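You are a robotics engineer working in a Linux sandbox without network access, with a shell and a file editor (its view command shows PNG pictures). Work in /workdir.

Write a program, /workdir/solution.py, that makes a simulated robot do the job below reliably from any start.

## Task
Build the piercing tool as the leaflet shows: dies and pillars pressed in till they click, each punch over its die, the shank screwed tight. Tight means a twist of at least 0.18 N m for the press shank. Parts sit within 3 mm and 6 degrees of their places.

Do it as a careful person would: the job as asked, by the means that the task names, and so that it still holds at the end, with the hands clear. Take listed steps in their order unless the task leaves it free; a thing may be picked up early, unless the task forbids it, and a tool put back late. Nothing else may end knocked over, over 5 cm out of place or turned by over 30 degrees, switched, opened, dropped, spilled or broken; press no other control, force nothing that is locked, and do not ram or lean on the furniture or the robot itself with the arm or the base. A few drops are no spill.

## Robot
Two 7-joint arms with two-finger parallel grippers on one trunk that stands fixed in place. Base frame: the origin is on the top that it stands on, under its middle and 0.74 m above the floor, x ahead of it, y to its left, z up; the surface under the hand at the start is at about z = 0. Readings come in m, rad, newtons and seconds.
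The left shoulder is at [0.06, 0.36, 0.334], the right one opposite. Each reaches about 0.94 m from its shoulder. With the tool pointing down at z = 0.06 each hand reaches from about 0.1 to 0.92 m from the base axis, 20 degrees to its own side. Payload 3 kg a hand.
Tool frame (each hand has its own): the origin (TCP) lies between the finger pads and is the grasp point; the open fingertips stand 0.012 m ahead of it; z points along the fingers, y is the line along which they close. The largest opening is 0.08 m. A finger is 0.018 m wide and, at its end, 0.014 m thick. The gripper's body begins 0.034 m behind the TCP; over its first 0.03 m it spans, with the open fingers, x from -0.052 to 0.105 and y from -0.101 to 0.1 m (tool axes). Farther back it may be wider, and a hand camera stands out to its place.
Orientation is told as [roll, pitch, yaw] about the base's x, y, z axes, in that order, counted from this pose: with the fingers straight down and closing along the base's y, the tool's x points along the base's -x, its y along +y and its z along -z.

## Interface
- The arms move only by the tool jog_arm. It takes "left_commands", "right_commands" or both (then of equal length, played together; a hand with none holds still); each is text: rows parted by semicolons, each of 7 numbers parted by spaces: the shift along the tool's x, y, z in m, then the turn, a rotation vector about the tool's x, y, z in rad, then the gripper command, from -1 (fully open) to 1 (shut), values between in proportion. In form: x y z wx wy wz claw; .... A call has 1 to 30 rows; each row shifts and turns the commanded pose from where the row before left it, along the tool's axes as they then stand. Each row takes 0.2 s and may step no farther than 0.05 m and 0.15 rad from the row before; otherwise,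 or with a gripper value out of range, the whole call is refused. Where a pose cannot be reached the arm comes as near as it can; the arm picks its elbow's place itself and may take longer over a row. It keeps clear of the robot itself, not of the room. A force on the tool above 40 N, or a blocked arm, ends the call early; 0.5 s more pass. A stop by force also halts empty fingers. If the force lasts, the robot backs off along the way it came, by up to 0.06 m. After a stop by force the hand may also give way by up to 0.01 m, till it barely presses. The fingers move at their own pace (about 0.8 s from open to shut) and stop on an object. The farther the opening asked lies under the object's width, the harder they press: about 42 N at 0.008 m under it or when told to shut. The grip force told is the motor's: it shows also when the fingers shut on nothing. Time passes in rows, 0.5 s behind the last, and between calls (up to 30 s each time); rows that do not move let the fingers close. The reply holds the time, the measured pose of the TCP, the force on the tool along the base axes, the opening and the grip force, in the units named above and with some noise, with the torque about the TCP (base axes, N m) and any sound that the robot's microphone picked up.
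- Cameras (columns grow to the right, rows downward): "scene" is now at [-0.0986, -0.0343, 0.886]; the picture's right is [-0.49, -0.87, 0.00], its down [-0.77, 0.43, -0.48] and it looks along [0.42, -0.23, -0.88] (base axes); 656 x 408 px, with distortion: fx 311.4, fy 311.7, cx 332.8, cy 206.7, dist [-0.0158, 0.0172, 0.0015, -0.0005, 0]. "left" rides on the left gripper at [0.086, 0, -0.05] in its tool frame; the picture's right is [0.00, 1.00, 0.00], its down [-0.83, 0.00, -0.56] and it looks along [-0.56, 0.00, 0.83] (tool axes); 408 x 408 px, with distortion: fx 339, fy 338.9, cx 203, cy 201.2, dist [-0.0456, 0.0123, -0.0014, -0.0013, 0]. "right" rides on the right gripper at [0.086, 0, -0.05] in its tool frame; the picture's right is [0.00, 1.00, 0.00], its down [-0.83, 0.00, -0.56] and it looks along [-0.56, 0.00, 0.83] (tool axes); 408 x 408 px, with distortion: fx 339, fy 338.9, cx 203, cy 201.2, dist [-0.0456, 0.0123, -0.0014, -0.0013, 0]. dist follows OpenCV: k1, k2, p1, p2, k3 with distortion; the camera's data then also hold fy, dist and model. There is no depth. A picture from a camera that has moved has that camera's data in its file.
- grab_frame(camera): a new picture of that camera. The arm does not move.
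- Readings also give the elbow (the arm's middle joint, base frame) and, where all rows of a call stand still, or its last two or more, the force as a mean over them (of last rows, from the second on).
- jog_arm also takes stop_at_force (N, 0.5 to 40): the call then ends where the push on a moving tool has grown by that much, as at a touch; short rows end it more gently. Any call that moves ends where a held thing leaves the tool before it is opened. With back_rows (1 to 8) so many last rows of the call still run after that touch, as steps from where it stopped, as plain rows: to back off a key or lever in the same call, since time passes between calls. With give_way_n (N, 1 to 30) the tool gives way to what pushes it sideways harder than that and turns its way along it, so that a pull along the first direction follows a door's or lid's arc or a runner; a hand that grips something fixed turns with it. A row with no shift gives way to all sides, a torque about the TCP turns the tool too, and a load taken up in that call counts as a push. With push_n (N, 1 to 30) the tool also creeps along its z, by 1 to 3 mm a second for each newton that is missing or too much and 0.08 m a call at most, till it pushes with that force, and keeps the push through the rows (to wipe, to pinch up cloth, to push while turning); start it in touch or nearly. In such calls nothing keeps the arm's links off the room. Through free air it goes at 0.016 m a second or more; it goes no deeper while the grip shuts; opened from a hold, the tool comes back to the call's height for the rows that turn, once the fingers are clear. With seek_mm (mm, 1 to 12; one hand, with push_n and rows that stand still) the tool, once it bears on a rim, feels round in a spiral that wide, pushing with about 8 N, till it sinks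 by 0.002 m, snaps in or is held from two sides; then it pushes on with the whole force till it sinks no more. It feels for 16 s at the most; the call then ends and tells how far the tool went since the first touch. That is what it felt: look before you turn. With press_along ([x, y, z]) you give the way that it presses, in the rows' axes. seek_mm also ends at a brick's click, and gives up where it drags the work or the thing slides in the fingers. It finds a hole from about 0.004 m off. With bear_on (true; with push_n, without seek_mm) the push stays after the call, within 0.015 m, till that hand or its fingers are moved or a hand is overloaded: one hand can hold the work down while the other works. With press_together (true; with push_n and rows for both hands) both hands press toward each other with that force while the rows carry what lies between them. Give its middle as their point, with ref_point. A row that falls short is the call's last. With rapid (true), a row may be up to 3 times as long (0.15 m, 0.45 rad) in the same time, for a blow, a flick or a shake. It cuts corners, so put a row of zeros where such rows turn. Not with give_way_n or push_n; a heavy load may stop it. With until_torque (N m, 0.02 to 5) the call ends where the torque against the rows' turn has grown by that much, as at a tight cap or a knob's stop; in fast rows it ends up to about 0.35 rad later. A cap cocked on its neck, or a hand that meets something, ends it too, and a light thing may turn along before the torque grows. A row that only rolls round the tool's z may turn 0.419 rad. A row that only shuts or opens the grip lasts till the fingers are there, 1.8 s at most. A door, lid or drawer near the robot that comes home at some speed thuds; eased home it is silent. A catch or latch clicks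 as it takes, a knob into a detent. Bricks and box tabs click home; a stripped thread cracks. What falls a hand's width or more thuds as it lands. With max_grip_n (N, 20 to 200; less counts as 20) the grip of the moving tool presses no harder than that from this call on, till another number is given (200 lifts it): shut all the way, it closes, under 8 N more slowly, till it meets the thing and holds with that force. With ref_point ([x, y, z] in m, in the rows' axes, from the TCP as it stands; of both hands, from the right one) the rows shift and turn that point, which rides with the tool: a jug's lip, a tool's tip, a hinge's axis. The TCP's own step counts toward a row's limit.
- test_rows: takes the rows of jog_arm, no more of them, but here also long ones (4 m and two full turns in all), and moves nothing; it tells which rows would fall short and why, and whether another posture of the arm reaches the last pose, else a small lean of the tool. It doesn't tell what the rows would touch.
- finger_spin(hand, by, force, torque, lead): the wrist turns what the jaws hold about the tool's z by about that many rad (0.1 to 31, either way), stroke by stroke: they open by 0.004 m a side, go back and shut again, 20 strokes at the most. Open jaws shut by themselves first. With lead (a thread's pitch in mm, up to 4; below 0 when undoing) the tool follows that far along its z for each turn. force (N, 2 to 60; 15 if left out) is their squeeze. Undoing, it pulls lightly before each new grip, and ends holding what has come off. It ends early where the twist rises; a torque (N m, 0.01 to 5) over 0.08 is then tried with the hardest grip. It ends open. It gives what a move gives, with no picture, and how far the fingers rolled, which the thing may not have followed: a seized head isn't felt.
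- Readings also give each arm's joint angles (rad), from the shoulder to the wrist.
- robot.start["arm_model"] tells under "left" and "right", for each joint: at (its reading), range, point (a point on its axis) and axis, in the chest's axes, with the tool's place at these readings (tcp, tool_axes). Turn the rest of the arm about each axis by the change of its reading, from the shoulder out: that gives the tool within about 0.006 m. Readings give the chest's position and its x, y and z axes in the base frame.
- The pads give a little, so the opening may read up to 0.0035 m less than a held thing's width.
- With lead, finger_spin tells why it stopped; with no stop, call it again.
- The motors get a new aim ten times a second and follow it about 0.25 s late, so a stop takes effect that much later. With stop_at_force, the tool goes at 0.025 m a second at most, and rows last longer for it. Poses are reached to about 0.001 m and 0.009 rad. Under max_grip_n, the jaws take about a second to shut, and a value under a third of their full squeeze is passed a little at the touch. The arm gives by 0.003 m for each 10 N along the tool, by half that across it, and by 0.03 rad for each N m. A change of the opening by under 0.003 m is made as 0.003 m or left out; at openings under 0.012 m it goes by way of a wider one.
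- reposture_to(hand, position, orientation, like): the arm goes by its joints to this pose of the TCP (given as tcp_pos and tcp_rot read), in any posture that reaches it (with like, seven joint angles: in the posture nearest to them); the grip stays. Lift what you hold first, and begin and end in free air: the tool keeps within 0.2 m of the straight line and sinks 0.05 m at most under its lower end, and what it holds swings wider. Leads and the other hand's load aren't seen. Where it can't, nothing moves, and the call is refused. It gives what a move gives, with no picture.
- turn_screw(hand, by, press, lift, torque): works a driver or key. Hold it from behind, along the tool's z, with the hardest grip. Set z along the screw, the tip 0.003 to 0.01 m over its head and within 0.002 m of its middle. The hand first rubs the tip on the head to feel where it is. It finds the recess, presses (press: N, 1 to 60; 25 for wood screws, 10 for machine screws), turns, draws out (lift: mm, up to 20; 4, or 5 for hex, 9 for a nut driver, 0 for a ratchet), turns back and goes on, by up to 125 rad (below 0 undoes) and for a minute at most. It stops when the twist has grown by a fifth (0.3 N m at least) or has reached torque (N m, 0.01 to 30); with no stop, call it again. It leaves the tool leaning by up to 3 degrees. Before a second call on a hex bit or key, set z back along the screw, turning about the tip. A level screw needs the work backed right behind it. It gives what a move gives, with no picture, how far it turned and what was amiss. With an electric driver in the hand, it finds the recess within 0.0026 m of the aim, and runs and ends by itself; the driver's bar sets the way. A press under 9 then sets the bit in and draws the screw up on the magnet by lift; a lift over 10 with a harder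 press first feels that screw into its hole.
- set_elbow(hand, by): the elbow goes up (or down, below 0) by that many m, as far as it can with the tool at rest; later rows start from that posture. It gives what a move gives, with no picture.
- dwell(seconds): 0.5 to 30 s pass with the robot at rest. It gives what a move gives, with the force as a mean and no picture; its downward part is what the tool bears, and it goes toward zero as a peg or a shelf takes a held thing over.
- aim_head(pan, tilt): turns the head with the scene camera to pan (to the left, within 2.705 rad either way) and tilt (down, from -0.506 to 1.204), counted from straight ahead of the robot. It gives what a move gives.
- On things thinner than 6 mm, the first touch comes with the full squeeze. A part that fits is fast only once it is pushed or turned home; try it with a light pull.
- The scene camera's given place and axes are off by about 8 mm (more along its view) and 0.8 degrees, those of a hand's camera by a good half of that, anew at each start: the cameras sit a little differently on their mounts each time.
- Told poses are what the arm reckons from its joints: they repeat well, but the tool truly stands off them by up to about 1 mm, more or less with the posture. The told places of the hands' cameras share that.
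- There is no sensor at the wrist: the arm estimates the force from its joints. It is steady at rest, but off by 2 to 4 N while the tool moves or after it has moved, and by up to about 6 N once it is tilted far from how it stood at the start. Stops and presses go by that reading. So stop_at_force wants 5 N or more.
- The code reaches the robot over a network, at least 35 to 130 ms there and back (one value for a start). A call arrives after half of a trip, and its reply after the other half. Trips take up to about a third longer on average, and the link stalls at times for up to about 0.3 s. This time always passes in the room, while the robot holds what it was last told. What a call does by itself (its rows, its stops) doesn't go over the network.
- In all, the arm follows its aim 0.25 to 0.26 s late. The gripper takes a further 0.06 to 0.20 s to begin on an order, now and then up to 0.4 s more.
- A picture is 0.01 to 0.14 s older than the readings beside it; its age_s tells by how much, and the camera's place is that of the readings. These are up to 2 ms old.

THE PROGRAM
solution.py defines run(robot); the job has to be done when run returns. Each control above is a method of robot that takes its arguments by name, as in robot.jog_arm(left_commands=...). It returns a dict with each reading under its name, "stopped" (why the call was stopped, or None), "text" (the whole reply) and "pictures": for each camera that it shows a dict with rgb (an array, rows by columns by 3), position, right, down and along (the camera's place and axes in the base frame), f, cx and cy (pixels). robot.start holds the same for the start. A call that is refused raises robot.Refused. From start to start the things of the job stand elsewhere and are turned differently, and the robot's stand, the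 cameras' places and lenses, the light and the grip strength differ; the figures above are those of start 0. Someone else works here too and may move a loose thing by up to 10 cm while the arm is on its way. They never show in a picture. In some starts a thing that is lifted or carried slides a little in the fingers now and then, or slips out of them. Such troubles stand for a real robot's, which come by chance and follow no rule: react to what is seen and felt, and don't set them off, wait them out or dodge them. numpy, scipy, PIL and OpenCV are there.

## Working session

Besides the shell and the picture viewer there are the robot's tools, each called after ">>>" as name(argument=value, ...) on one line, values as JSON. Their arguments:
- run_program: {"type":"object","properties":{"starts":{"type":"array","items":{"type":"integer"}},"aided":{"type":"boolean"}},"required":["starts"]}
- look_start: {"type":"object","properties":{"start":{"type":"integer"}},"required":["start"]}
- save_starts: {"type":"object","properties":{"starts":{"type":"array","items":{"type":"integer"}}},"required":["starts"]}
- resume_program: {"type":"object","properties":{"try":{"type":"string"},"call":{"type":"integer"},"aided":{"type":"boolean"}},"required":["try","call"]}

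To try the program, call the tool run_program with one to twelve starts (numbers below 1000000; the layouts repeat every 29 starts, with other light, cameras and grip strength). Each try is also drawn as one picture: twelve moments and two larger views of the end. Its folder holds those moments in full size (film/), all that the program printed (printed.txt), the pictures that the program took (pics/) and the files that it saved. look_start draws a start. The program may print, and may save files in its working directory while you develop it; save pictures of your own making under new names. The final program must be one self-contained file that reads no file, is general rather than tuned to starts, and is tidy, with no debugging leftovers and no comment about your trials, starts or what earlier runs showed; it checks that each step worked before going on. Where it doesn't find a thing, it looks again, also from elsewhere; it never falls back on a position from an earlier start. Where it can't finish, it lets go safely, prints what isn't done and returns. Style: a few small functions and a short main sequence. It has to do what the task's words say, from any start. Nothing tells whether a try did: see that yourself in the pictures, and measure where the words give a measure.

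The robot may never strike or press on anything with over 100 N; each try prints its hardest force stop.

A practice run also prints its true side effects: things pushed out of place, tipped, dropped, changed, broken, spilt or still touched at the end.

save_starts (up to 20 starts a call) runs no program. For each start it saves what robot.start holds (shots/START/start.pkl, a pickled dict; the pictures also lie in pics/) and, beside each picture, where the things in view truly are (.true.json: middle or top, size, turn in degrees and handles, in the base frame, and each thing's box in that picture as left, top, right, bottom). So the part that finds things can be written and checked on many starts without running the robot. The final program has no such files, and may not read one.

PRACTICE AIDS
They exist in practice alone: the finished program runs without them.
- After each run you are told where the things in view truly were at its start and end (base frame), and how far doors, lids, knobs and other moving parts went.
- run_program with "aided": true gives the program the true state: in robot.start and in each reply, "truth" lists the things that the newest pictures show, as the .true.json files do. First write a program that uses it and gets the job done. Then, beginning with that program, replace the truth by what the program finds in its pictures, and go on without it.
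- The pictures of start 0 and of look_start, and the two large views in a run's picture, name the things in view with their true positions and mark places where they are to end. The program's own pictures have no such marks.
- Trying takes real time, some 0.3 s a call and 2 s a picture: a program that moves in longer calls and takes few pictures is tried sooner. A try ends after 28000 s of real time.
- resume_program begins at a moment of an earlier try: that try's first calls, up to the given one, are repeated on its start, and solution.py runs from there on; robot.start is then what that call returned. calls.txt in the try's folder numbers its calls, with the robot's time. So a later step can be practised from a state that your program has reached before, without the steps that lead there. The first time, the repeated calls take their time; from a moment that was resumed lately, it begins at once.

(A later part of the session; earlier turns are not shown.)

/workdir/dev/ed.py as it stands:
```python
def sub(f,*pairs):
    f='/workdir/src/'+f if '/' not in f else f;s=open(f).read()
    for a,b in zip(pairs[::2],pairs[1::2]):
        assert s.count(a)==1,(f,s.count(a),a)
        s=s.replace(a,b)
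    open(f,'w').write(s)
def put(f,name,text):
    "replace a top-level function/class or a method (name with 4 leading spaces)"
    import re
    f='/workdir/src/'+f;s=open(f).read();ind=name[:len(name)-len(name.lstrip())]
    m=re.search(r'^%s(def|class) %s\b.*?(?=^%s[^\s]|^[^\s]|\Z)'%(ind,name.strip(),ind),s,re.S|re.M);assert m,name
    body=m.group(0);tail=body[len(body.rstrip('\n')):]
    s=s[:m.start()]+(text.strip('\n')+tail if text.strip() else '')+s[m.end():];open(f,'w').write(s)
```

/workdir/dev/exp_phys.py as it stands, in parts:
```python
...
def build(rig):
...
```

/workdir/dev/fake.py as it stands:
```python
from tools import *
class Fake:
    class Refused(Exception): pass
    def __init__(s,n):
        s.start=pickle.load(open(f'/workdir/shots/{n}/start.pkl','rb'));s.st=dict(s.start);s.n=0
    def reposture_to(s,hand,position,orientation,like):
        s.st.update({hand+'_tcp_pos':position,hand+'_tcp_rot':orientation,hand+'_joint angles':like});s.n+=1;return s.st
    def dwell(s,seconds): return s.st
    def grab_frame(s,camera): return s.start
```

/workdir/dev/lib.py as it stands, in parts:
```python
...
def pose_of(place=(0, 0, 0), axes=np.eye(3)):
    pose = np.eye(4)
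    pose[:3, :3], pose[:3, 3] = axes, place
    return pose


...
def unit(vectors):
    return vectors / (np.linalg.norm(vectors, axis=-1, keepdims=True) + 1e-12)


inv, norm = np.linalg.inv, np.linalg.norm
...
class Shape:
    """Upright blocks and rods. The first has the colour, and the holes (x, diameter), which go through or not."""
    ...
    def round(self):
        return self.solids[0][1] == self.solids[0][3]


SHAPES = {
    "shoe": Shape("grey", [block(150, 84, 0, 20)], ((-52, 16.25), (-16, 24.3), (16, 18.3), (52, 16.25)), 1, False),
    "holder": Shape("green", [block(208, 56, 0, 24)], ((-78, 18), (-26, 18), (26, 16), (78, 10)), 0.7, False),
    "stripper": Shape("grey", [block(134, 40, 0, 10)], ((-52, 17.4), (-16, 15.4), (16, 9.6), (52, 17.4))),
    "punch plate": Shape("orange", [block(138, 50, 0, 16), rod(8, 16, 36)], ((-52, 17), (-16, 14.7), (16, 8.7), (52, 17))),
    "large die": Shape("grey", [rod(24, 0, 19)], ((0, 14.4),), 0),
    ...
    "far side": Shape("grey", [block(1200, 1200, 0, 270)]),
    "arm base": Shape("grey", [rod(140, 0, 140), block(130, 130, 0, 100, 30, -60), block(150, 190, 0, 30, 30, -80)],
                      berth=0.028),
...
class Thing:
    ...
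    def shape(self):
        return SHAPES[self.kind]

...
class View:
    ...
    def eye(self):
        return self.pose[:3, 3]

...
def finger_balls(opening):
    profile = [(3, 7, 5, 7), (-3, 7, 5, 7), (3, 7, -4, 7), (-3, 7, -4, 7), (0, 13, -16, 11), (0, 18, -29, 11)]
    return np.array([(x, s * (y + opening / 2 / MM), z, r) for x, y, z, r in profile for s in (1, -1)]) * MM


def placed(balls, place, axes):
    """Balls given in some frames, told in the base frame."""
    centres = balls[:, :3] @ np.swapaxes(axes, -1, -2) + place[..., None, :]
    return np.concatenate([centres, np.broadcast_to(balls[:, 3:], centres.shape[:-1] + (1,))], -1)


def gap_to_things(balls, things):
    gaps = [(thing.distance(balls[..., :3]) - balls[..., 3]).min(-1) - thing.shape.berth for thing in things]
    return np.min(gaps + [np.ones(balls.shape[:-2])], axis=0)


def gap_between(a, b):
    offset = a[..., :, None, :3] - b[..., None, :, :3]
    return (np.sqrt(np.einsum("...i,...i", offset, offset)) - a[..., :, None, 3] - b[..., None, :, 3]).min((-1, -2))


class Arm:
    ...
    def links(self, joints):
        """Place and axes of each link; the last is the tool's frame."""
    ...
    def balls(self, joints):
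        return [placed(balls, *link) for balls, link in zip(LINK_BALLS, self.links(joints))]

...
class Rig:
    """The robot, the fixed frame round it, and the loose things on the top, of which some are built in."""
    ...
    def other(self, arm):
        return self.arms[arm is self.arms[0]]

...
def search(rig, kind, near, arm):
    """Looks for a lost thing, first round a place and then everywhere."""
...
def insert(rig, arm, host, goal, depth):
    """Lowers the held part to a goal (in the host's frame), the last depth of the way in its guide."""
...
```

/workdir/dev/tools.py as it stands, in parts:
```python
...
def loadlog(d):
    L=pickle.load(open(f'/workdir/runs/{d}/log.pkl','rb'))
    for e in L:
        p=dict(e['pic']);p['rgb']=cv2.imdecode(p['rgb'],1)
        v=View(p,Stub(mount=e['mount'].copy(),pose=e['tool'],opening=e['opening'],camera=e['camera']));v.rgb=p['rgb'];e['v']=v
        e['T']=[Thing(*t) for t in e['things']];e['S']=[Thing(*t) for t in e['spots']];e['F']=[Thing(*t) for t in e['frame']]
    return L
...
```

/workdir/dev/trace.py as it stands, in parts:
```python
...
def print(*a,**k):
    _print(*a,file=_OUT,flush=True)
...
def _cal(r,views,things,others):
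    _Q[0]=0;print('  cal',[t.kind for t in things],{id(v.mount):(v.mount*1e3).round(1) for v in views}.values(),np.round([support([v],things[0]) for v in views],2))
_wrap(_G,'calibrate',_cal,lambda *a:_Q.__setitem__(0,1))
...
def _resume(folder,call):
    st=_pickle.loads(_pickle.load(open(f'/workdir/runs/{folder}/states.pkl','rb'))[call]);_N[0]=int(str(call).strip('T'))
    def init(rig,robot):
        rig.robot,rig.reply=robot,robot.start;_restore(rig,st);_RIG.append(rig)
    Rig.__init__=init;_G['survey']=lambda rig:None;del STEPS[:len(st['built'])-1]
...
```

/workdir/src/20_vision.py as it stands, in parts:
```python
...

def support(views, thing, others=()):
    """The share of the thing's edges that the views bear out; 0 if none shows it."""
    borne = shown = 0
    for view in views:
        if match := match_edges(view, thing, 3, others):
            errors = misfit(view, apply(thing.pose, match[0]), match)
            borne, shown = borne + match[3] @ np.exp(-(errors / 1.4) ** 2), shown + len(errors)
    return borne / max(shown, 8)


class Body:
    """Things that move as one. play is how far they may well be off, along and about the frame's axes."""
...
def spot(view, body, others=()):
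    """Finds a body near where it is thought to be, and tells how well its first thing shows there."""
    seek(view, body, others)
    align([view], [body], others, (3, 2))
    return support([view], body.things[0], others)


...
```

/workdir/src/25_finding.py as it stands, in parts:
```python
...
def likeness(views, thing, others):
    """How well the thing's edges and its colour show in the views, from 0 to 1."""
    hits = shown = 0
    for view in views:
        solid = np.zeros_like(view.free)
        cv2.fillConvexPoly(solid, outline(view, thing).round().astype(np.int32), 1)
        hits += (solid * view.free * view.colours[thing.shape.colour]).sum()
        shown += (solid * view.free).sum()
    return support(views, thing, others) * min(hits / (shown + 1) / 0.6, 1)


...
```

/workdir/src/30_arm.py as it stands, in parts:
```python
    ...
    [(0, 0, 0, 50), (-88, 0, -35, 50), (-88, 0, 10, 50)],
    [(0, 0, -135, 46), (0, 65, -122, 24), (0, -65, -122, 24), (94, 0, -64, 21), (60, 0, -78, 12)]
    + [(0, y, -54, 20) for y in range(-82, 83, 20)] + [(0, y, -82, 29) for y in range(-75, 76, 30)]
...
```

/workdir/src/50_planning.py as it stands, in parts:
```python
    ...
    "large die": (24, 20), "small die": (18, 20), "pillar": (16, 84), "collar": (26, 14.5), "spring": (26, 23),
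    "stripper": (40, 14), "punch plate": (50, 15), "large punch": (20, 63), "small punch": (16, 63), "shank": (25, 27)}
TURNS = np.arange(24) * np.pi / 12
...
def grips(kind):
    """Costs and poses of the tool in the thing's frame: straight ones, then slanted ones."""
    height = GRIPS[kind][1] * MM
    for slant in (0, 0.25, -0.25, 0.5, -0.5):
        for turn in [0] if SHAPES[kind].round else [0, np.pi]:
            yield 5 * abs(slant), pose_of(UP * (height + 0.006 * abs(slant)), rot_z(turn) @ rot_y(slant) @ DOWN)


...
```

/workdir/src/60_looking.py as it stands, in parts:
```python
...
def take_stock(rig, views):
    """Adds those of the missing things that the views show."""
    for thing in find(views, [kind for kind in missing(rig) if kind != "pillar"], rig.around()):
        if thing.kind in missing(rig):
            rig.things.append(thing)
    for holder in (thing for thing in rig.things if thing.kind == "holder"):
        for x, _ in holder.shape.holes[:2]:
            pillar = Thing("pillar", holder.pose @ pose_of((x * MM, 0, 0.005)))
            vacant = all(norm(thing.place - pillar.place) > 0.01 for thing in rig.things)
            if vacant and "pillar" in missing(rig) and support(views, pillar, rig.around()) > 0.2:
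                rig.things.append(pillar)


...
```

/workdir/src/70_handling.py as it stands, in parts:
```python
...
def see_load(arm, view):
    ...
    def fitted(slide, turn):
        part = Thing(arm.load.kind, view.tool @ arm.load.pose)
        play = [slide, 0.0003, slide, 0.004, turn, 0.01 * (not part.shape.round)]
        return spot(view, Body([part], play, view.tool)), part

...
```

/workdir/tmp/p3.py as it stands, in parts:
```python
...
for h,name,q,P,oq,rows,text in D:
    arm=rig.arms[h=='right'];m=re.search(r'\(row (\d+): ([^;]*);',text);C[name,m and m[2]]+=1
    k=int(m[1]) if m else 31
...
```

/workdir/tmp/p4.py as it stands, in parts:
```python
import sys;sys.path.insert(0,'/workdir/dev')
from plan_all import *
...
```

>>> run_program(starts=[23], aided=true)

```text
start 23: the program ran to its end; ended at 622 s after 497 calls; force stops 0; side effects: none; picture: runs/016_start23/film.png
truly, at the start (base frame, m): die shoe middle [0.403, 0.186, 0.01], turned -31.0 degrees; stripper collar middle [0.309, -0.09, 0.006], turned -130.0 degrees; blue die spring middle [0.236, 0.19, 0.014], turned 179.0 degrees; stripper collar middle [0.201, 0.281, 0.006], turned -115.0 degrees; blue die spring middle [0.267, 0.326, 0.014], turned 84.0 degrees; large piercing punch middle [0.498, 0.478, 0.031], turned -100.0 degrees; small piercing punch middle [0.346, 0.48, 0.031], turned -121.0 degrees; black stripper plate middle [0.163, 0.104, 0.005], turned -123.0 degrees; orange punch plate middle [0.298, 0.042, 0.018], turned 29.0 degrees; guide pillar middle [0.558, 0.444, 0.052], turned -133.0 degrees; guide pillar middle [0.522, 0.406, 0.052], turned -133.0 degrees; large die button middle [0.295, 0.162, 0.01], turned -177.0 degrees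; small die button middle [0.587, 0.217, 0.01], turned -61.0 degrees; press shank middle [0.667, 0.321, 0.018], turned 151.0 degrees; piercing tool leaflet middle [0.62, 0.038, 0.133], turned -135.0 degrees; pillar and punch holder middle [0.505, 0.387, 0.012], turned -133.0 degrees
truly, at the end (base frame, m): die shoe middle [0.403, 0.186, 0.01], turned -31.0 degrees; stripper collar middle [0.309, -0.09, 0.006], turned -130.0 degrees; blue die spring middle [0.236, 0.19, 0.014], turned 179.0 degrees; stripper collar middle [0.201, 0.281, 0.006], turned -115.0 degrees; blue die spring middle [0.267, 0.326, 0.014], turned 84.0 degrees; large piercing punch middle [0.498, 0.478, 0.031], turned -100.0 degrees; small piercing punch middle [0.346, 0.48, 0.031], turned -121.0 degrees; black stripper plate middle [0.163, 0.104, 0.005], turned -123.0 degrees; orange punch plate middle [0.298, 0.042, 0.018], turned 29.0 degrees; guide pillar middle [0.558, 0.444, 0.052], turned -133.0 degrees; guide pillar middle [0.522, 0.406, 0.052], turned -133.0 degrees; large die button middle [0.295, 0.162, 0.01], turned -177.0 degrees; small die button middle [0.587, 0.217, 0.01], turned -61.0 degrees; press shank middle [0.667, 0.321, 0.018], turned 151.0 degrees
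240
```

```bash
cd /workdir
cat > tmp/p5.py <<'E'
import sys,re;sys.path.insert(0,'/workdir/dev')
from fake import *
from collections import Counter
rig=Rig(Fake(23));SHAPES['arm base'].berth=0
def track(arm,q,P):
    for _ in range(3):
        p,R=arm.links(q)[-1];e=np.r_[P[:3,3]-p,Rotation.from_matrix(P[:3,:3]@R.T).as_rotvec()]
        ps,Rs=arm.links(q+1e-5*np.eye(7))[-1];J=np.c_[ps-p,Rotation.from_matrix(Rs@R.T).as_rotvec()].T/1e-5
        q=np.clip(q+np.linalg.pinv(J)@e,*arm.limits.T)
    return q
C=Counter();R=[]
for h,name,q,P,oq,rows,text in pickle.load(open('/workdir/runs/016_start23/rows.pkl','rb')):
    arm=rig.arms[h=='right'];m=re.search(r'\(row (\d+): ([^;]*);',text);C[name,m and m[2]]+=1
    k=int(m[1]) if m else 31
    for i,v in enumerate(rows[:k]):
        n=8 if i==0 else 1
        for _ in range(n): P=pose_of(v/n)@P;q=track(arm,q,P)
    why=m and m[2]
    if why and 'meet' in why and k>1 and P[2,3]<.03:
        B=arm.balls(q);OB=rig.other(arm).balls(oq);p,A=arm.links(q)[-1]
        c={'other':rig.other(arm).shoulder,'own':arm.shoulder}[name];d=(c-p)*[1,1,0];base=[t for t in rig.frame if t.kind=='arm base']
        F=placed(finger_balls(.04),p,A)
        R.append((name,round(np.arccos(-A[2,2]),2),'%s %s sl%.2f th%4.0f d%.0f dir %s l5,l6,hand,fing %s self %d'%(h[0],name,np.arccos(-A[2,2]),np.degrees(np.arctan2(-d[1],-d[0])),norm(d)*1e3,(unit(d)@A).round(1),[round(float(gap_to_things(a,base))*1e3) for a in B[4:]+[F]],1e3*gap_between(np.vstack([B[4][3:],*B[5:]]),np.vstack(B[:2])))))
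print(C)
for r in sorted(R): print(r[2].replace('  ',' '))
E
python3 tmp/p5.py
```

```text
Counter({('other', "the arm would meet the robot's body"): 120, ('own', "the arm would meet the robot's body"): 105, ('own', 'joint 4, 7 at its end (1 is at the shoulder)'): 11, ('own', 'joint 4 at its end (1 is at the shoulder)'): 4})
l other sl0.00 th 38 d202 dir [ 0.9 0.3 -0. ] l5,l6,hand,fing [190, 103, 27, 112] self 385
l other sl0.00 th 40 d198 dir [0.9 0.4 0. ] l5,l6,hand,fing [186, 100, 27, 105] self 383
r other sl0.00 th -2 d198 dir [ 0.9 0.4 -0. ] l5,l6,hand,fing [78, 99, 26, 106] self 416
r other sl0.00 th -56 d154 dir [-1. -0.1 -0. ] l5,l6,hand,fing [124, 64, 29, 74] self 349
r other sl0.00 th -79 d154 dir [-1. -0.1 0. ] l5,l6,hand,fing [146, 65, 30, 61] self 294
l other sl0.01 th 87 d154 dir [-0.9 -0.5 0. ] l5,l6,hand,fing [116, 65, 26, 35] self 355
r other sl0.01 th -2 d201 dir [ 1. -0.3 0. ] l5,l6,hand,fing [76, 103, 24, 113] self 418
l other sl0.25 th 33 d142 dir [-0.9 -0.3 0.2] l5,l6,hand,fing [148, 88, 33, 54] self 372
l other sl0.25 th 35 d142 dir [-0.8 -0.6 0.2] l5,l6,hand,fing [153, 84, 35, 47] self 369
l other sl0.25 th 45 d185 dir [0.9 0.3 0.2] l5,l6,hand,fing [208, 127, 26, 98] self 358
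l other sl0.25 th 64 d191 dir [ 1. -0.  0.2] l5,l6,hand,fing [204, 133, 24, 110] self 319
l other sl0.25 th 66 d142 dir [-1. -0.2 0.2] l5,l6,hand,fing [152, 89, 33, 57] self 346
l other sl0.25 th 71 d170 dir [ 0.8 -0.6 0.2] l5,l6,hand,fing [179, 109, 24, 76] self 324
r other sl0.25 th  5 d174 dir [ 0.9 -0.5 0.2] l5,l6,hand,fing [76, 115, 21, 83] self 428
r other sl0.25 th -27 d190 dir [1. 0.1 0.2] l5,l6,hand,fing [95, 133, 25, 107] self 393
r other sl0.25 th -29 d190 dir [1. 0. 0.2] l5,l6,hand,fing [103, 133, 24, 110] self 384
r other sl0.25 th -31 d141 dir [-0.9 0.4 0.2] l5,l6,hand,fing [90, 88, 32, 53] self 375
r other sl0.25 th -32 d187 dir [0.9 0.3 0.2] l5,l6,hand,fing [97, 129, 25, 100] self 386
r other sl0.25 th -37 d142 dir [-1.  0.1 0.2] l5,l6,hand,fing [89, 89, 33, 60] self 374
r other sl0.25 th -49 d142 dir [-0.9 -0.3 0.2] l5,l6,hand,fing [101, 89, 33, 55] self 365
r other sl0.25 th -55 d142 dir [-1. -0.1 0.2] l5,l6,hand,fing [93, 90, 33, 62] self 356
r other sl0.25 th -62 d186 dir [ 0.9 -0.3 0.2] l5,l6,hand,fing [210, 128, 25, 99] self 253
l other sl0.50 th 35 d125 dir [-0.7 0.6 0.4] l5,l6,hand,fing [147, 99, 32, 29] self 402
l other sl0.50 th 41 d154 dir [0.7 0.6 0.4] l5,l6,hand,fing [200, 125, 25, 59] self 357
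l other sl0.50 th 43 d126 dir [-0.8 -0.3 0.5] l5,l6,hand,fing [140, 106, 33, 38] self 336
l other sl0.50 th 77 d154 dir [0.7 0.6 0.4] l5,l6,hand,fing [130, 124, 26, 46] self 300
r other sl0.50 th -26 d162 dir [ 0.8 -0.4 0.4] l5,l6,hand,fing [93, 136, 25, 71] self 379
r other sl0.50 th -31 d130 dir [-0.7 0.5 0.4] l5,l6,hand,fing [76, 105, 37, 36] self 370
r other sl0.50 th -40 d126 dir [-0.9 0.2 0.5] l5,l6,hand,fing [85, 109, 34, 43] self 369
r other sl0.50 th -50 d126 dir [-0.9 0.2 0.5] l5,l6,hand,fing [83, 109, 34, 42] self 360
r other sl0.50 th -62 d130 dir [-0.8 -0.4 0.4] l5,l6,hand,fing [96, 109, 37, 40] self 357
r other sl0.50 th -71 d162 dir [ 0.9 -0.1 0.5] l5,l6,hand,fing [187, 143, 20, 70] self 312
r other sl0.50 th -80 d162 dir [0.9 0.1 0.5] l5,l6,hand,fing [188, 143, 19, 66] self 311
r other sl0.51 th -14 d158 dir [ 0.8 -0.4 0.4] l5,l6,hand,fing [90, 130, 22, 68] self 404
r other sl0.51 th -75 d154 dir [ 0.7 -0.5 0.4] l5,l6,hand,fing [146, 124, 23, 49] self 314
l other sl0.75 th 46 d134 dir [ 0.6 -0.6 0.5] l5,l6,hand,fing [171, 137, 24, 38] self 376
l other sl0.75 th 57 d138 dir [ 0.7 -0.1 0.7] l5,l6,hand,fing [202, 153, 22, 55] self 313
l other sl0.75 th 61 d138 dir [0.7 0.2 0.7] l5,l6,hand,fing [184, 152, 23, 53] self 303
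l other sl0.75 th 66 d138 dir [0.7 0.1 0.7] l5,l6,hand,fing [180, 153, 22, 53] self 295
l other sl0.75 th 69 d134 dir [ 0.6 -0.6 0.6] l5,l6,hand,fing [198, 138, 23, 39] self 322
l other sl0.75 th 76 d138 dir [ 0.7 -0.3 0.7] l5,l6,hand,fing [170, 151, 23, 50] self 317
r other sl0.75 th  1 d130 dir [ 0.6 -0.5 0.6] l5,l6,hand,fing [92, 122, 19, 35] self 420
r other sl0.75 th -42 d133 dir [0.6 0.6 0.6] l5,l6,hand,fing [112, 138, 23, 38] self 400
r other sl0.75 th -54 d138 dir [0.7 0.3 0.6] l5,l6,hand,fing [112, 146, 23, 49] self 366
r other sl0.75 th -56 d138 dir [ 0.7 -0.3 0.6] l5,l6,hand,fing [213, 150, 24, 49] self 315
l other sl1.00 th 35 d110 dir [ 0.5 -0.1 0.8] l5,l6,hand,fing [157, 143, 22, 29] self 361
l other sl1.00 th 36 d114 dir [0.5 0.4 0.8] l5,l6,hand,fing [169, 152, 26, 23] self 332
l other sl1.00 th 37 d114 dir [ 0.5 -0.3 0.8] l5,l6,hand,fing [171, 154, 26, 26] self 380
l other sl1.00 th 37 d122 dir [0.4 0.6 0.7] l5,l6,hand,fing [110, 136, 34, 25] self 346
l other sl1.00 th 43 d114 dir [0.5 0.2 0.8] l5,l6,hand,fing [184, 158, 26, 28] self 326
l other sl1.00 th 44 d114 dir [0.5 0.5 0.7] l5,l6,hand,fing [114, 133, 25, 21] self 345
l other sl1.00 th 45 d114 dir [ 0.5 -0.3 0.8] l5,l6,hand,fing [166, 150, 26, 26] self 357
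l other sl1.00 th 48 d110 dir [0.5 0. 0.8] l5,l6,hand,fing [183, 156, 22, 30] self 328
l other sl1.00 th 53 d114 dir [ 0.5 -0.3 0.8] l5,l6,hand,fing [196, 156, 26, 25] self 363
l other sl1.00 th 69 d114 dir [ 0.5 -0.4 0.8] l5,l6,hand,fing [177, 154, 26, 23] self 295
l other sl1.00 th 73 d110 dir [ 0.5 -0.2 0.8] l5,l6,hand,fing [125, 127, 22, 24] self 329
r other sl1.00 th -7 d110 dir [ 0.5 -0.4 0.8] l5,l6,hand,fing [114, 133, 22, 20] self 419
r other sl1.00 th -8 d122 dir [ 0.4 -0.6 0.7] l5,l6,hand,fing [114, 124, 33, 25] self 404
r other sl1.00 th -56 d111 dir [ 0.5 -0.2 0.8] l5,l6,hand,fing [138, 132, 22, 26] self 340
r other sl1.00 th -80 d114 dir [0.5 0.4 0.8] l5,l6,hand,fing [120, 126, 26, 23] self 338
r own sl0.49 th -61 d156 dir [0.9 0.1 0.5] l5,l6,hand,fing [88, 107, 12, 74] self 1
l own sl0.50 th  9 d153 dir [0.8 0.5 0.4] l5,l6,hand,fing [120, 103, 21, 60] self 40
l own sl0.50 th -2 d162 dir [ 0.9 -0.1 0.5] l5,l6,hand,fing [147, 128, 19, 81] self 39
l own sl0.50 th 13 d158 dir [ 0.9 -0.1 0.5] l5,l6,hand,fing [145, 125, 15, 76] self 35
l own sl0.50 th 22 d157 dir [-0.8 0.5 0.4] l5,l6,hand,fing [146, 125, 64, 64] self 62
l own sl0.50 th 61 d150 dir [0.9 0.2 0.5] l5,l6,hand,fing [130, 112, 9, 64] self 30
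l own sl0.50 th 63 d150 dir [0.8 0.5 0.4] l5,l6,hand,fing [118, 102, 15, 58] self 35
l own sl0.50 th -12 d161 dir [ 0.9 -0.2 0.5] l5,l6,hand,fing [149, 129, 20, 77] self 39
l own sl0.50 th -28 d162 dir [-0.8 0.3 0.5] l5,l6,hand,fing [151, 130, 70, 75] self 71
l own sl0.50 th -53 d158 dir [0.8 0.4 0.4] l5,l6,hand,fing [128, 110, 24, 67] self 43
l own sl0.50 th -53 d162 dir [-0.7 0.5 0.4] l5,l6,hand,fing [148, 127, 68, 67] self 63
l own sl0.50 th -62 d162 dir [ 0.8 -0.3 0.5] l5,l6,hand,fing [151, 131, 23, 74] self 43
r own sl0.50 th 50 d162 dir [0.9 0.2 0.5] l5,l6,hand,fing [128, 114, 20, 77] self 40
r own sl0.50 th 75 d162 dir [0.8 0.3 0.5] l5,l6,hand,fing [89, 117, 22, 62] self 0
l own sl0.75 th -9 d142 dir [ 0.7 -0.3 0.6] l5,l6,hand,fing [166, 148, 27, 53] self 43
l own sl0.75 th 43 d126 dir [0.6 0.6 0.6] l5,l6,hand,fing [117, 105, 16, 31] self 32
l own sl0.75 th 54 d126 dir [0.7 0. 0.7] l5,l6,hand,fing [147, 131, 10, 46] self 27
l own sl0.75 th -18 d142 dir [0.7 0.2 0.7] l5,l6,hand,fing [155, 139, 26, 57] self 42
l own sl0.75 th -38 d133 dir [0.6 0.6 0.6] l5,l6,hand,fing [123, 110, 23, 38] self 39
l own sl0.75 th -45 d138 dir [0.7 0.4 0.6] l5,l6,hand,fing [135, 122, 25, 46] self 41
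r own sl0.75 th 30 d138 dir [0.7 0.4 0.6] l5,l6,hand,fing [109, 143, 24, 46] self 28
r own sl0.75 th 35 d138 dir [0.7 0.1 0.7] l5,l6,hand,fing [113, 143, 22, 54] self 33
r own sl0.75 th 49 d142 dir [ 0.7 -0.3 0.6] l5,l6,hand,fing [111, 127, 27, 53] self 31
r own sl0.75 th 57 d138 dir [ 0.6 -0.6 0.5] l5,l6,hand,fing [151, 132, 28, 42] self 44
r own sl0.75 th 64 d139 dir [0.7 0.4 0.6] l5,l6,hand,fing [110, 143, 25, 47] self 29
r own sl0.75 th 65 d142 dir [ 0.7 -0.4 0.6] l5,l6,hand,fing [110, 123, 27, 52] self 29
r own sl0.75 th 69 d138 dir [0.7 0.4 0.6] l5,l6,hand,fing [110, 144, 24, 44] self 29
r own sl0.75 th 70 d134 dir [ 0.7 -0.1 0.7] l5,l6,hand,fing [109, 132, 18, 49] self 28
r own sl0.75 th 73 d142 dir [ 0.7 -0.4 0.6] l5,l6,hand,fing [108, 124, 28, 51] self 28
r own sl0.75 th 75 d134 dir [0.7 0.1 0.7] l5,l6,hand,fing [110, 138, 19, 40] self 30
r own sl0.75 th -49 d126 dir [ 0.6 -0.6 0.5] l5,l6,hand,fing [88, 102, 16, 30] self 11
r own sl0.75 th -63 d122 dir [0.6 0.6 0.6] l5,l6,hand,fing [94, 125, 12, 26] self 13
l own sl1.00 th 10 d110 dir [ 0.5 -0.2 0.8] l5,l6,hand,fing [126, 127, 21, 24] self 37
l own sl1.00 th 15 d106 dir [ 0.5 -0.2 0.8] l5,l6,hand,fing [124, 125, 19, 21] self 34
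l own sl1.00 th 18 d109 dir [ 0.5 -0.5 0.7] l5,l6,hand,fing [121, 120, 21, 17] self 37
l own sl1.00 th 28 d114 dir [ 0.4 -0.6 0.7] l5,l6,hand,fing [131, 123, 26, 19] self 41
l own sl1.00 th 42 d113 dir [ 0.4 -0.6 0.7] l5,l6,hand,fing [130, 122, 25, 18] self 40
l own sl1.00 th -34 d110 dir [0.5 0.2 0.8] l5,l6,hand,fing [124, 128, 22, 26] self 37
l own sl1.00 th -52 d114 dir [0.5 0.3 0.8] l5,l6,hand,fing [122, 133, 26, 26] self 41
l own sl1.00 th -52 d114 dir [0.5 0.4 0.8] l5,l6,hand,fing [117, 131, 26, 23] self 41
l own sl1.00 th -61 d114 dir [0.5 0.1 0.8] l5,l6,hand,fing [129, 132, 25, 33] self 41
l own sl1.00 th -70 d110 dir [0.5 0.1 0.8] l5,l6,hand,fing [131, 130, 22, 26] self 38
r own sl0.99 th 54 d114 dir [0.5 0.5 0.7] l5,l6,hand,fing [114, 141, 25, 21] self 41
r own sl1.00 th 27 d126 dir [0.4 0.6 0.6] l5,l6,hand,fing [112, 134, 37, 29] self 52
r own sl1.00 th 37 d118 dir [0.4 0.6 0.7] l5,l6,hand,fing [109, 127, 29, 22] self 44
r own sl1.00 th 40 d114 dir [ 0.5 -0.3 0.8] l5,l6,hand,fing [133, 130, 26, 25] self 41
r own sl1.00 th 42 d110 dir [0.5 0.2 0.8] l5,l6,hand,fing [122, 129, 22, 26] self 37
r own sl1.00 th 42 d118 dir [0.4 0.6 0.7] l5,l6,hand,fing [111, 134, 29, 23] self 45
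r own sl1.00 th 53 d110 dir [ 0.5 -0.1 0.8] l5,l6,hand,fing [125, 129, 22, 28] self 37
r own sl1.00 th 53 d114 dir [ 0.5 -0.4 0.8] l5,l6,hand,fing [128, 125, 25, 22] self 41
r own sl1.00 th 57 d110 dir [ 0.5 -0.1 0.8] l5,l6,hand,fing [127, 129, 22, 28] self 38
r own sl1.00 th 58 d112 dir [ 0.5 -0.4 0.8] l5,l6,hand,fing [138, 129, 24, 21] self 40
r own sl1.00 th 62 d113 dir [ 0.5 -0.4 0.8] l5,l6,hand,fing [135, 129, 25, 24] self 41
r own sl1.00 th 68 d114 dir [ 0.5 -0.5 0.7] l5,l6,hand,fing [130, 126, 26, 22] self 41
```

```bash
cd /workdir && cat > tmp/p6.py <<'E'
import sys,re;sys.path.insert(0,'/workdir/dev')
from fake import *
rig=Rig(Fake(23))
R=pickle.load(open('/workdir/tmp/rowsfit.pkl','rb'))
for h,name,k,why,qs,oq in R:
    if name=='own' and why and 'meet' in why and k>1:
        arm=rig.arms[h=='right'];B=arm.balls(qs[-1]);L=arm.links(qs[-1])
        r=lambda p:(round(norm((p-arm.shoulder)[:2])*1e3),round(p[2]*1e3))
        print(h[0],qs[-1].round(1),'wrist',r(L[4][0]),'tcp',r(L[6][0]),'vs link0,1:',[round(float(gap_between(b,a))*1e3) for b in B[4:] for a in B[:2]])
E
python3 tmp/p6.py | sed 's/  */ /g'
```

```text
l [-0.1 -1. -2.1 3. -1.7 1.1 1.2] wrist (181, 223) tcp (171, 14) vs link0,1: [106, 66, 74, 44, 42, 128]
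l [ 0.8 -1.2 -2. 3. -1.8 1.4 -2.5] wrist (188, 233) tcp (178, 15) vs link0,1: [114, 66, 81, 43, 99, 133]
l [ 0.8 -1.3 -1.7 3. -1.5 1.5 -2.5] wrist (233, 288) tcp (226, 70) vs link0,1: [162, 77, 136, 56, 131, 128]
l [ 0.7 -1.4 -1.4 3. -1.3 1.6 -2.5] wrist (222, 359) tcp (218, 140) vs link0,1: [154, 71, 142, 43, 121, 94]
l [ 0.5 -0.8 -2.2 3. -1.4 0.7 -1.7] wrist (167, 203) tcp (154, 15) vs link0,1: [87, 66, 60, 54, 61, 128]
l [ 1.6 -0.9 -2.2 3. -1.4 0.6 -1.5] wrist (180, 194) tcp (186, 15) vs link0,1: [100, 73, 73, 68, 71, 139]
l [ 1.1 -1.2 -1.5 3. -0.9 1.1 -1.6] wrist (212, 327) tcp (227, 144) vs link0,1: [147, 56, 131, 32, 90, 77]
l [ 0.9 -1.2 -2. 2.9 -1.5 1.5 -2.4] wrist (217, 226) tcp (154, 15) vs link0,1: [139, 79, 109, 68, 93, 144]
l [ 0.9 -1.3 -1.7 2.9 -1.3 1.6 -2.4] wrist (238, 282) tcp (178, 70) vs link0,1: [165, 80, 139, 62, 99, 121]
l [ 0.7 -1.4 -1.4 3. -1.1 1.8 -2.4] wrist (220, 353) tcp (162, 140) vs link0,1: [153, 67, 140, 41, 81, 76]
l [ 0.4 -1.2 -1.7 3. -1.3 1.6 -2.3] wrist (231, 281) tcp (170, 70) vs link0,1: [157, 77, 132, 56, 92, 117]
l [ 0.3 -1.4 -1.4 3. -1.1 1.7 -2.4] wrist (222, 351) tcp (162, 140) vs link0,1: [153, 68, 141, 41, 83, 77]
l [ 0.8 -1.2 -2. 3. -1.6 1.5 -2.4] wrist (216, 229) tcp (155, 15) vs link0,1: [139, 78, 108, 66, 94, 143]
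l [ 0.7 -1.3 -1.7 2.9 -1.4 1.7 -2.5] wrist (237, 285) tcp (179, 70) vs link0,1: [165, 79, 139, 60, 99, 120]
l [ 0.6 -1.4 -1.4 3. -1.1 1.8 -2.5] wrist (219, 356) tcp (163, 140) vs link0,1: [152, 67, 139, 40, 82, 75]
l [ 2.1 -1.1 -1.8 3. -1.4 1.1 -1.7] wrist (233, 273) tcp (242, 70) vs link0,1: [160, 79, 132, 59, 129, 129]
l [ 1.7 -1.4 -2. 3. -1.8 1.8 -2.7] wrist (198, 235) tcp (154, 15) vs link0,1: [123, 70, 92, 49, 78, 137]
l [ 1.7 -1.4 -1.7 3. -1.5 1.9 -2.8] wrist (228, 291) tcp (186, 70) vs link0,1: [159, 75, 132, 51, 89, 116]
l [ 1.6 -1.5 -1.4 3. -1.3 2. -2.8] wrist (227, 361) tcp (186, 140) vs link0,1: [157, 73, 148, 47, 84, 79]
l [ 1.3 -0.9 -2.2 3. -1.4 0.7 -1.7] wrist (178, 200) tcp (169, 15) vs link0,1: [98, 71, 71, 61, 70, 135]
l [ 0.9 -1.2 -1.5 3. -0.9 1.2 -1.7] wrist (213, 332) tcp (211, 144) vs link0,1: [148, 56, 131, 32, 88, 76]
l [ 1.7 -0.8 -2.3 3. -1.3 0.5 -1.6] wrist (172, 196) tcp (178, 15) vs link0,1: [92, 70, 65, 64, 66, 134]
l [ 1. -1.1 -1.4 3. -0.9 1.1 -1.6] wrist (213, 333) tcp (227, 147) vs link0,1: [148, 55, 131, 33, 93, 77]
l [ 2.2 -1.3 -2. 2.9 -1.6 1.6 0.7] wrist (222, 229) tcp (162, 15) vs link0,1: [145, 81, 115, 71, 46, 141]
l [ 2.1 -1.3 -1.7 3. -1.4 1.7 0.7] wrist (228, 285) tcp (170, 70) vs link0,1: [157, 75, 131, 52, 44, 90]
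l [ 2. -1.4 -1.4 3. -1.1 1.8 0.7] wrist (219, 355) tcp (162, 140) vs link0,1: [152, 67, 139, 40, 39, 23]
r [ 2.2 -1.2 -2. 3. -1.6 1.6 -2.6] wrist (210, 232) tcp (154, 15) vs link0,1: [-14, 48, 60, 151, 92, 206]
r [ 2.1 -1.3 -1.7 3. -1.4 1.7 -2.6] wrist (230, 288) tcp (178, 70) vs link0,1: [-24, 49, 53, 154, 98, 194]
r [ 2. -1.4 -1.4 3. -1.1 1.8 -2.7] wrist (219, 359) tcp (170, 140) vs link0,1: [-14, 45, 41, 140, 75, 146]
r [ 2.2 -1.1 -1.7 3. -1.3 1.5 -2.3] wrist (229, 281) tcp (170, 70) vs link0,1: [-20, 51, 53, 154, 92, 194]
r [ 2. -1.3 -1.4 3. -1. 1.6 -2.4] wrist (218, 352) tcp (162, 140) vs link0,1: [-7, 47, 39, 138, 73, 144]
r [ 2.1 -1.2 -2. 3. -1.6 1.6 -2.6] wrist (208, 233) tcp (154, 15) vs link0,1: [-15, 46, 57, 148, 91, 204]
r [ 2.1 -1.2 -1.7 3. -1.4 1.7 -2.7] wrist (235, 289) tcp (186, 70) vs link0,1: [-21, 52, 57, 158, 102, 198]
r [ 1.9 -1.3 -1.4 3. -1.1 1.8 -2.7] wrist (216, 360) tcp (170, 140) vs link0,1: [-17, 43, 38, 136, 74, 141]
r [ 0.3 0.3 0.7 3. -1.2 0.6 0.4] wrist (189, 236) tcp (147, 15) vs link0,1: [18, -13, 82, 64, 47, 137]
r [-0.5 1.3 1.2 3. -1.6 1.6 0.7] wrist (216, 229) tcp (154, 15) vs link0,1: [43, -9, 108, 66, 39, 139]
r [-0.6 1.3 1.4 2.9 -1.4 1.7 0.7] wrist (237, 285) tcp (178, 70) vs link0,1: [82, -17, 140, 61, 53, 92]
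r [-0.7 1.4 1.7 3. -1.1 1.8 0.6] wrist (228, 355) tcp (170, 140) vs link0,1: [79, -10, 148, 48, 48, 26]
r [-0.6 0.9 1.1 2.9 -1.3 1. 1. ] wrist (215, 219) tcp (163, 15) vs link0,1: [50, -7, 108, 73, 45, 143]
r [-0.8 1. 1.4 3. -1.1 1.2 1. ] wrist (226, 276) tcp (179, 70) vs link0,1: [83, -15, 126, 52, 51, 100]
r [-1.1 1.1 1.8 3. -0.9 1.4 0.9] wrist (217, 347) tcp (171, 140) vs link0,1: [80, 2, 136, 38, 46, 49]
r [-0.9 -0.5 2.2 3. 1. 0.7 -0.7] wrist (209, 230) tcp (161, 15) vs link0,1: [127, 75, 102, 69, 41, 141]
r [-0.1 -1.2 -1.8 3. -1.2 1.3 -2. ] wrist (228, 269) tcp (187, 70) vs link0,1: [-17, 53, 57, 156, 106, 201]
```

```bash
cd /workdir/dev && python3 - <<'E'
from ed import *
sub('30_arm.py','(94, 0, -64, 21), (60, 0, -78, 12)]','(88, 0, -62, 19), (60, 0, -78, 12)]')
sub('50_planning.py','"punch plate": (50, 15)','"punch plate": (8, 30)',
'''        for turn in [0] if SHAPES[kind].round else [0, np.pi]:''','''        for turn in {"stripper": TURNS[::12], "punch plate": TURNS[::2]}.get(kind, [0]):''')
sub('70_handling.py','0.01 * (not part.shape.round)]','0.02 * (not part.shape.round)]')
sub('20_vision.py','''def support(views, thing, others=()):
    """The share of the thing's edges that the views bear out; 0 if none shows it."""
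    borne = shown = 0
    for view in views:
''','''def support(views, things, others=()):
    """The share of the things' edges that the views bear out; 0 if none shows them."""
    borne = shown = 0
    for view, thing in product(views, things):
''','''tells how well its first thing shows there''','''tells how well it shows there''','support([view], body.things[0], others)','support([view], body.things, others)')
sub('25_finding.py','support(views, thing, others) *','support(views, [thing], others) *')
sub('60_looking.py','support(views, pillar,','support(views, [pillar],')
sub('/workdir/dev/trace.py','support([v],things[0])','support([v],things[:1])')
E
cd .. && cat > dev/res.sh <<'E'
#!/bin/sh
# res.sh FOLDER CALL [extra.py]: build a solution that resumes from a saved state
cd /workdir; echo "_resume('$1',$2)" > tmp/_res.py; sh dev/build.sh dev/trace.py tmp/_res.py $3
E
sh dev/res.sh 013_start8 391 && cat > tmp/p7.py <<'E'
import sys;sys.path.insert(0,'/workdir/dev')
from tools import *
for d in ('013_start8','013_start1','013_start17'):
    L=loadlog(d);out=[]
    for i,e in enumerate(L):
        if e['load'] and len(e['built'])>=1:
            B=[e['T'][k] for k in e['built']];part=Thing(e['load'][0],e['tool']@e['load'][1]);O=e['T']+e['F']+[part]
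            a=spot(e['v'],Body(B,[.004,.004,.0005,0,0,.024]),O);s=support([e['v']],B[:1],O)
            neg=[]
            for sh in ((.03,0,0),(0,.03,0),(-.04,-.04,0)):
                C=[Thing(t.kind,pose_of(sh)@t.pose) for t in B];neg.append(spot(e['v'],Body(C,[.004,.004,.0005,0,0,.024]),C+[part]))
            out.append('%s %.2f/%.2f/%.2f'%(part.kind[-6:],s,a,max(neg)))
    print(d,*out,sep=' | ')
E
python3 tmp/p7.py
```

```text
013_start8 | ge die 0.70/0.70/0.27 | ge die 0.69/0.69/0.11 | ll die 0.64/0.65/0.23 | ll die 0.55/0.55/0.10 | pillar 0.77/0.68/0.31 | pillar 0.54/0.52/0.15 | pillar 0.74/0.71/0.27 | pillar 0.61/0.64/0.24 | collar 0.69/0.57/0.25 | collar 0.78/0.63/0.23 | collar 0.77/0.65/0.16 | ripper 0.30/0.30/0.15 | spring 0.51/0.40/0.14 | spring 0.42/0.53/0.12 |  plate 0.19/0.22/0.20
013_start1 | ge die 0.57/0.57/0.16 | ge die 0.71/0.71/0.13 | ll die 0.65/0.59/0.08 | ll die 0.60/0.59/0.08 | pillar 0.62/0.59/0.22 | pillar 0.49/0.50/0.14 | pillar 0.64/0.51/0.21 | pillar 0.48/0.46/0.17 | collar 0.61/0.52/0.13 | collar 0.56/0.51/0.14 | collar 0.57/0.48/0.13 | ripper 0.30/0.34/0.11 | spring 0.56/0.47/0.13 | spring 0.50/0.35/0.12
013_start17 | ge die 0.66/0.66/0.24 | ge die 0.78/0.78/0.35 | ll die 0.66/0.66/0.27 | ll die 0.61/0.61/0.36 | pillar 0.70/0.55/0.21 | pillar 0.67/0.57/0.22 | pillar 0.64/0.65/0.22 | pillar 0.65/0.67/0.23 | collar 0.68/0.58/0.19 | collar 0.59/0.58/0.27
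```

>>> resume_program(try="013_start8", call=391, aided=true)

```text
start 8: the program ran to its end; ended at 930 s after 132 calls; force stops 0; side effects: none; picture: runs/017_start8/film.png
truly, at the start (base frame, m): die shoe middle [0.406, -0.17, 0.01], turned -144.0 degrees; stripper collar middle [0.576, -0.432, 0.006], turned 130.0 degrees; blue die spring middle [0.241, -0.234, 0.014], turned -25.0 degrees; blue die spring middle [0.296, -0.276, 0.014], turned -84.0 degrees; large piercing punch middle [0.171, -0.188, 0.031], turned 41.0 degrees; small piercing punch middle [0.35, -0.095, 0.031], turned -131.0 degrees; black stripper plate middle [0.387, -0.417, 0.005], turned 33.0 degrees; orange punch plate middle [0.513, -0.276, 0.018], turned -143.0 degrees; guide pillar middle [0.158, 0.007, 0.052], turned -64.0 degrees; guide pillar middle [0.181, -0.039, 0.052], turned -64.0 degrees; large die button middle [0.214, 0.059, 0.01], turned 45.0 degrees; press shank middle [0.321, -0.045, 0.018], turned -43.0 degrees; piercing tool leaflet middle [0.56, -0.021, 0.133], turned -41.0 degrees; pillar and punch holder middle [0.192, -0.063, 0.012], turned -64.0 degrees; reducer leaflet middle [0.605, 0.323, 0.133], turned 135.0 degrees
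truly, at the end (base frame, m): die shoe middle [0.406, -0.17, 0.01], turned -143.0 degrees; stripper collar middle [0.272, -0.414, 0.006], turned -25.0 degrees; small piercing punch middle [0.338, -0.08, 0.006], turned 82.0 degrees; black stripper plate middle [0.388, -0.419, 0.005], turned 33.0 degrees; orange punch plate middle [0.405, -0.17, 0.075], turned -143.0 degrees; guide pillar middle [0.364, -0.201, 0.051], turned 7.0 degrees; guide pillar middle [0.447, -0.139, 0.052], turned 176.0 degrees; press shank middle [0.385, -0.185, 0.099], turned 62.0 degrees; piercing tool leaflet middle [0.56, -0.021, 0.133], turned -41.0 degrees; pillar and punch holder middle [0.192, -0.063, 0.012], turned -64.0 degrees
```

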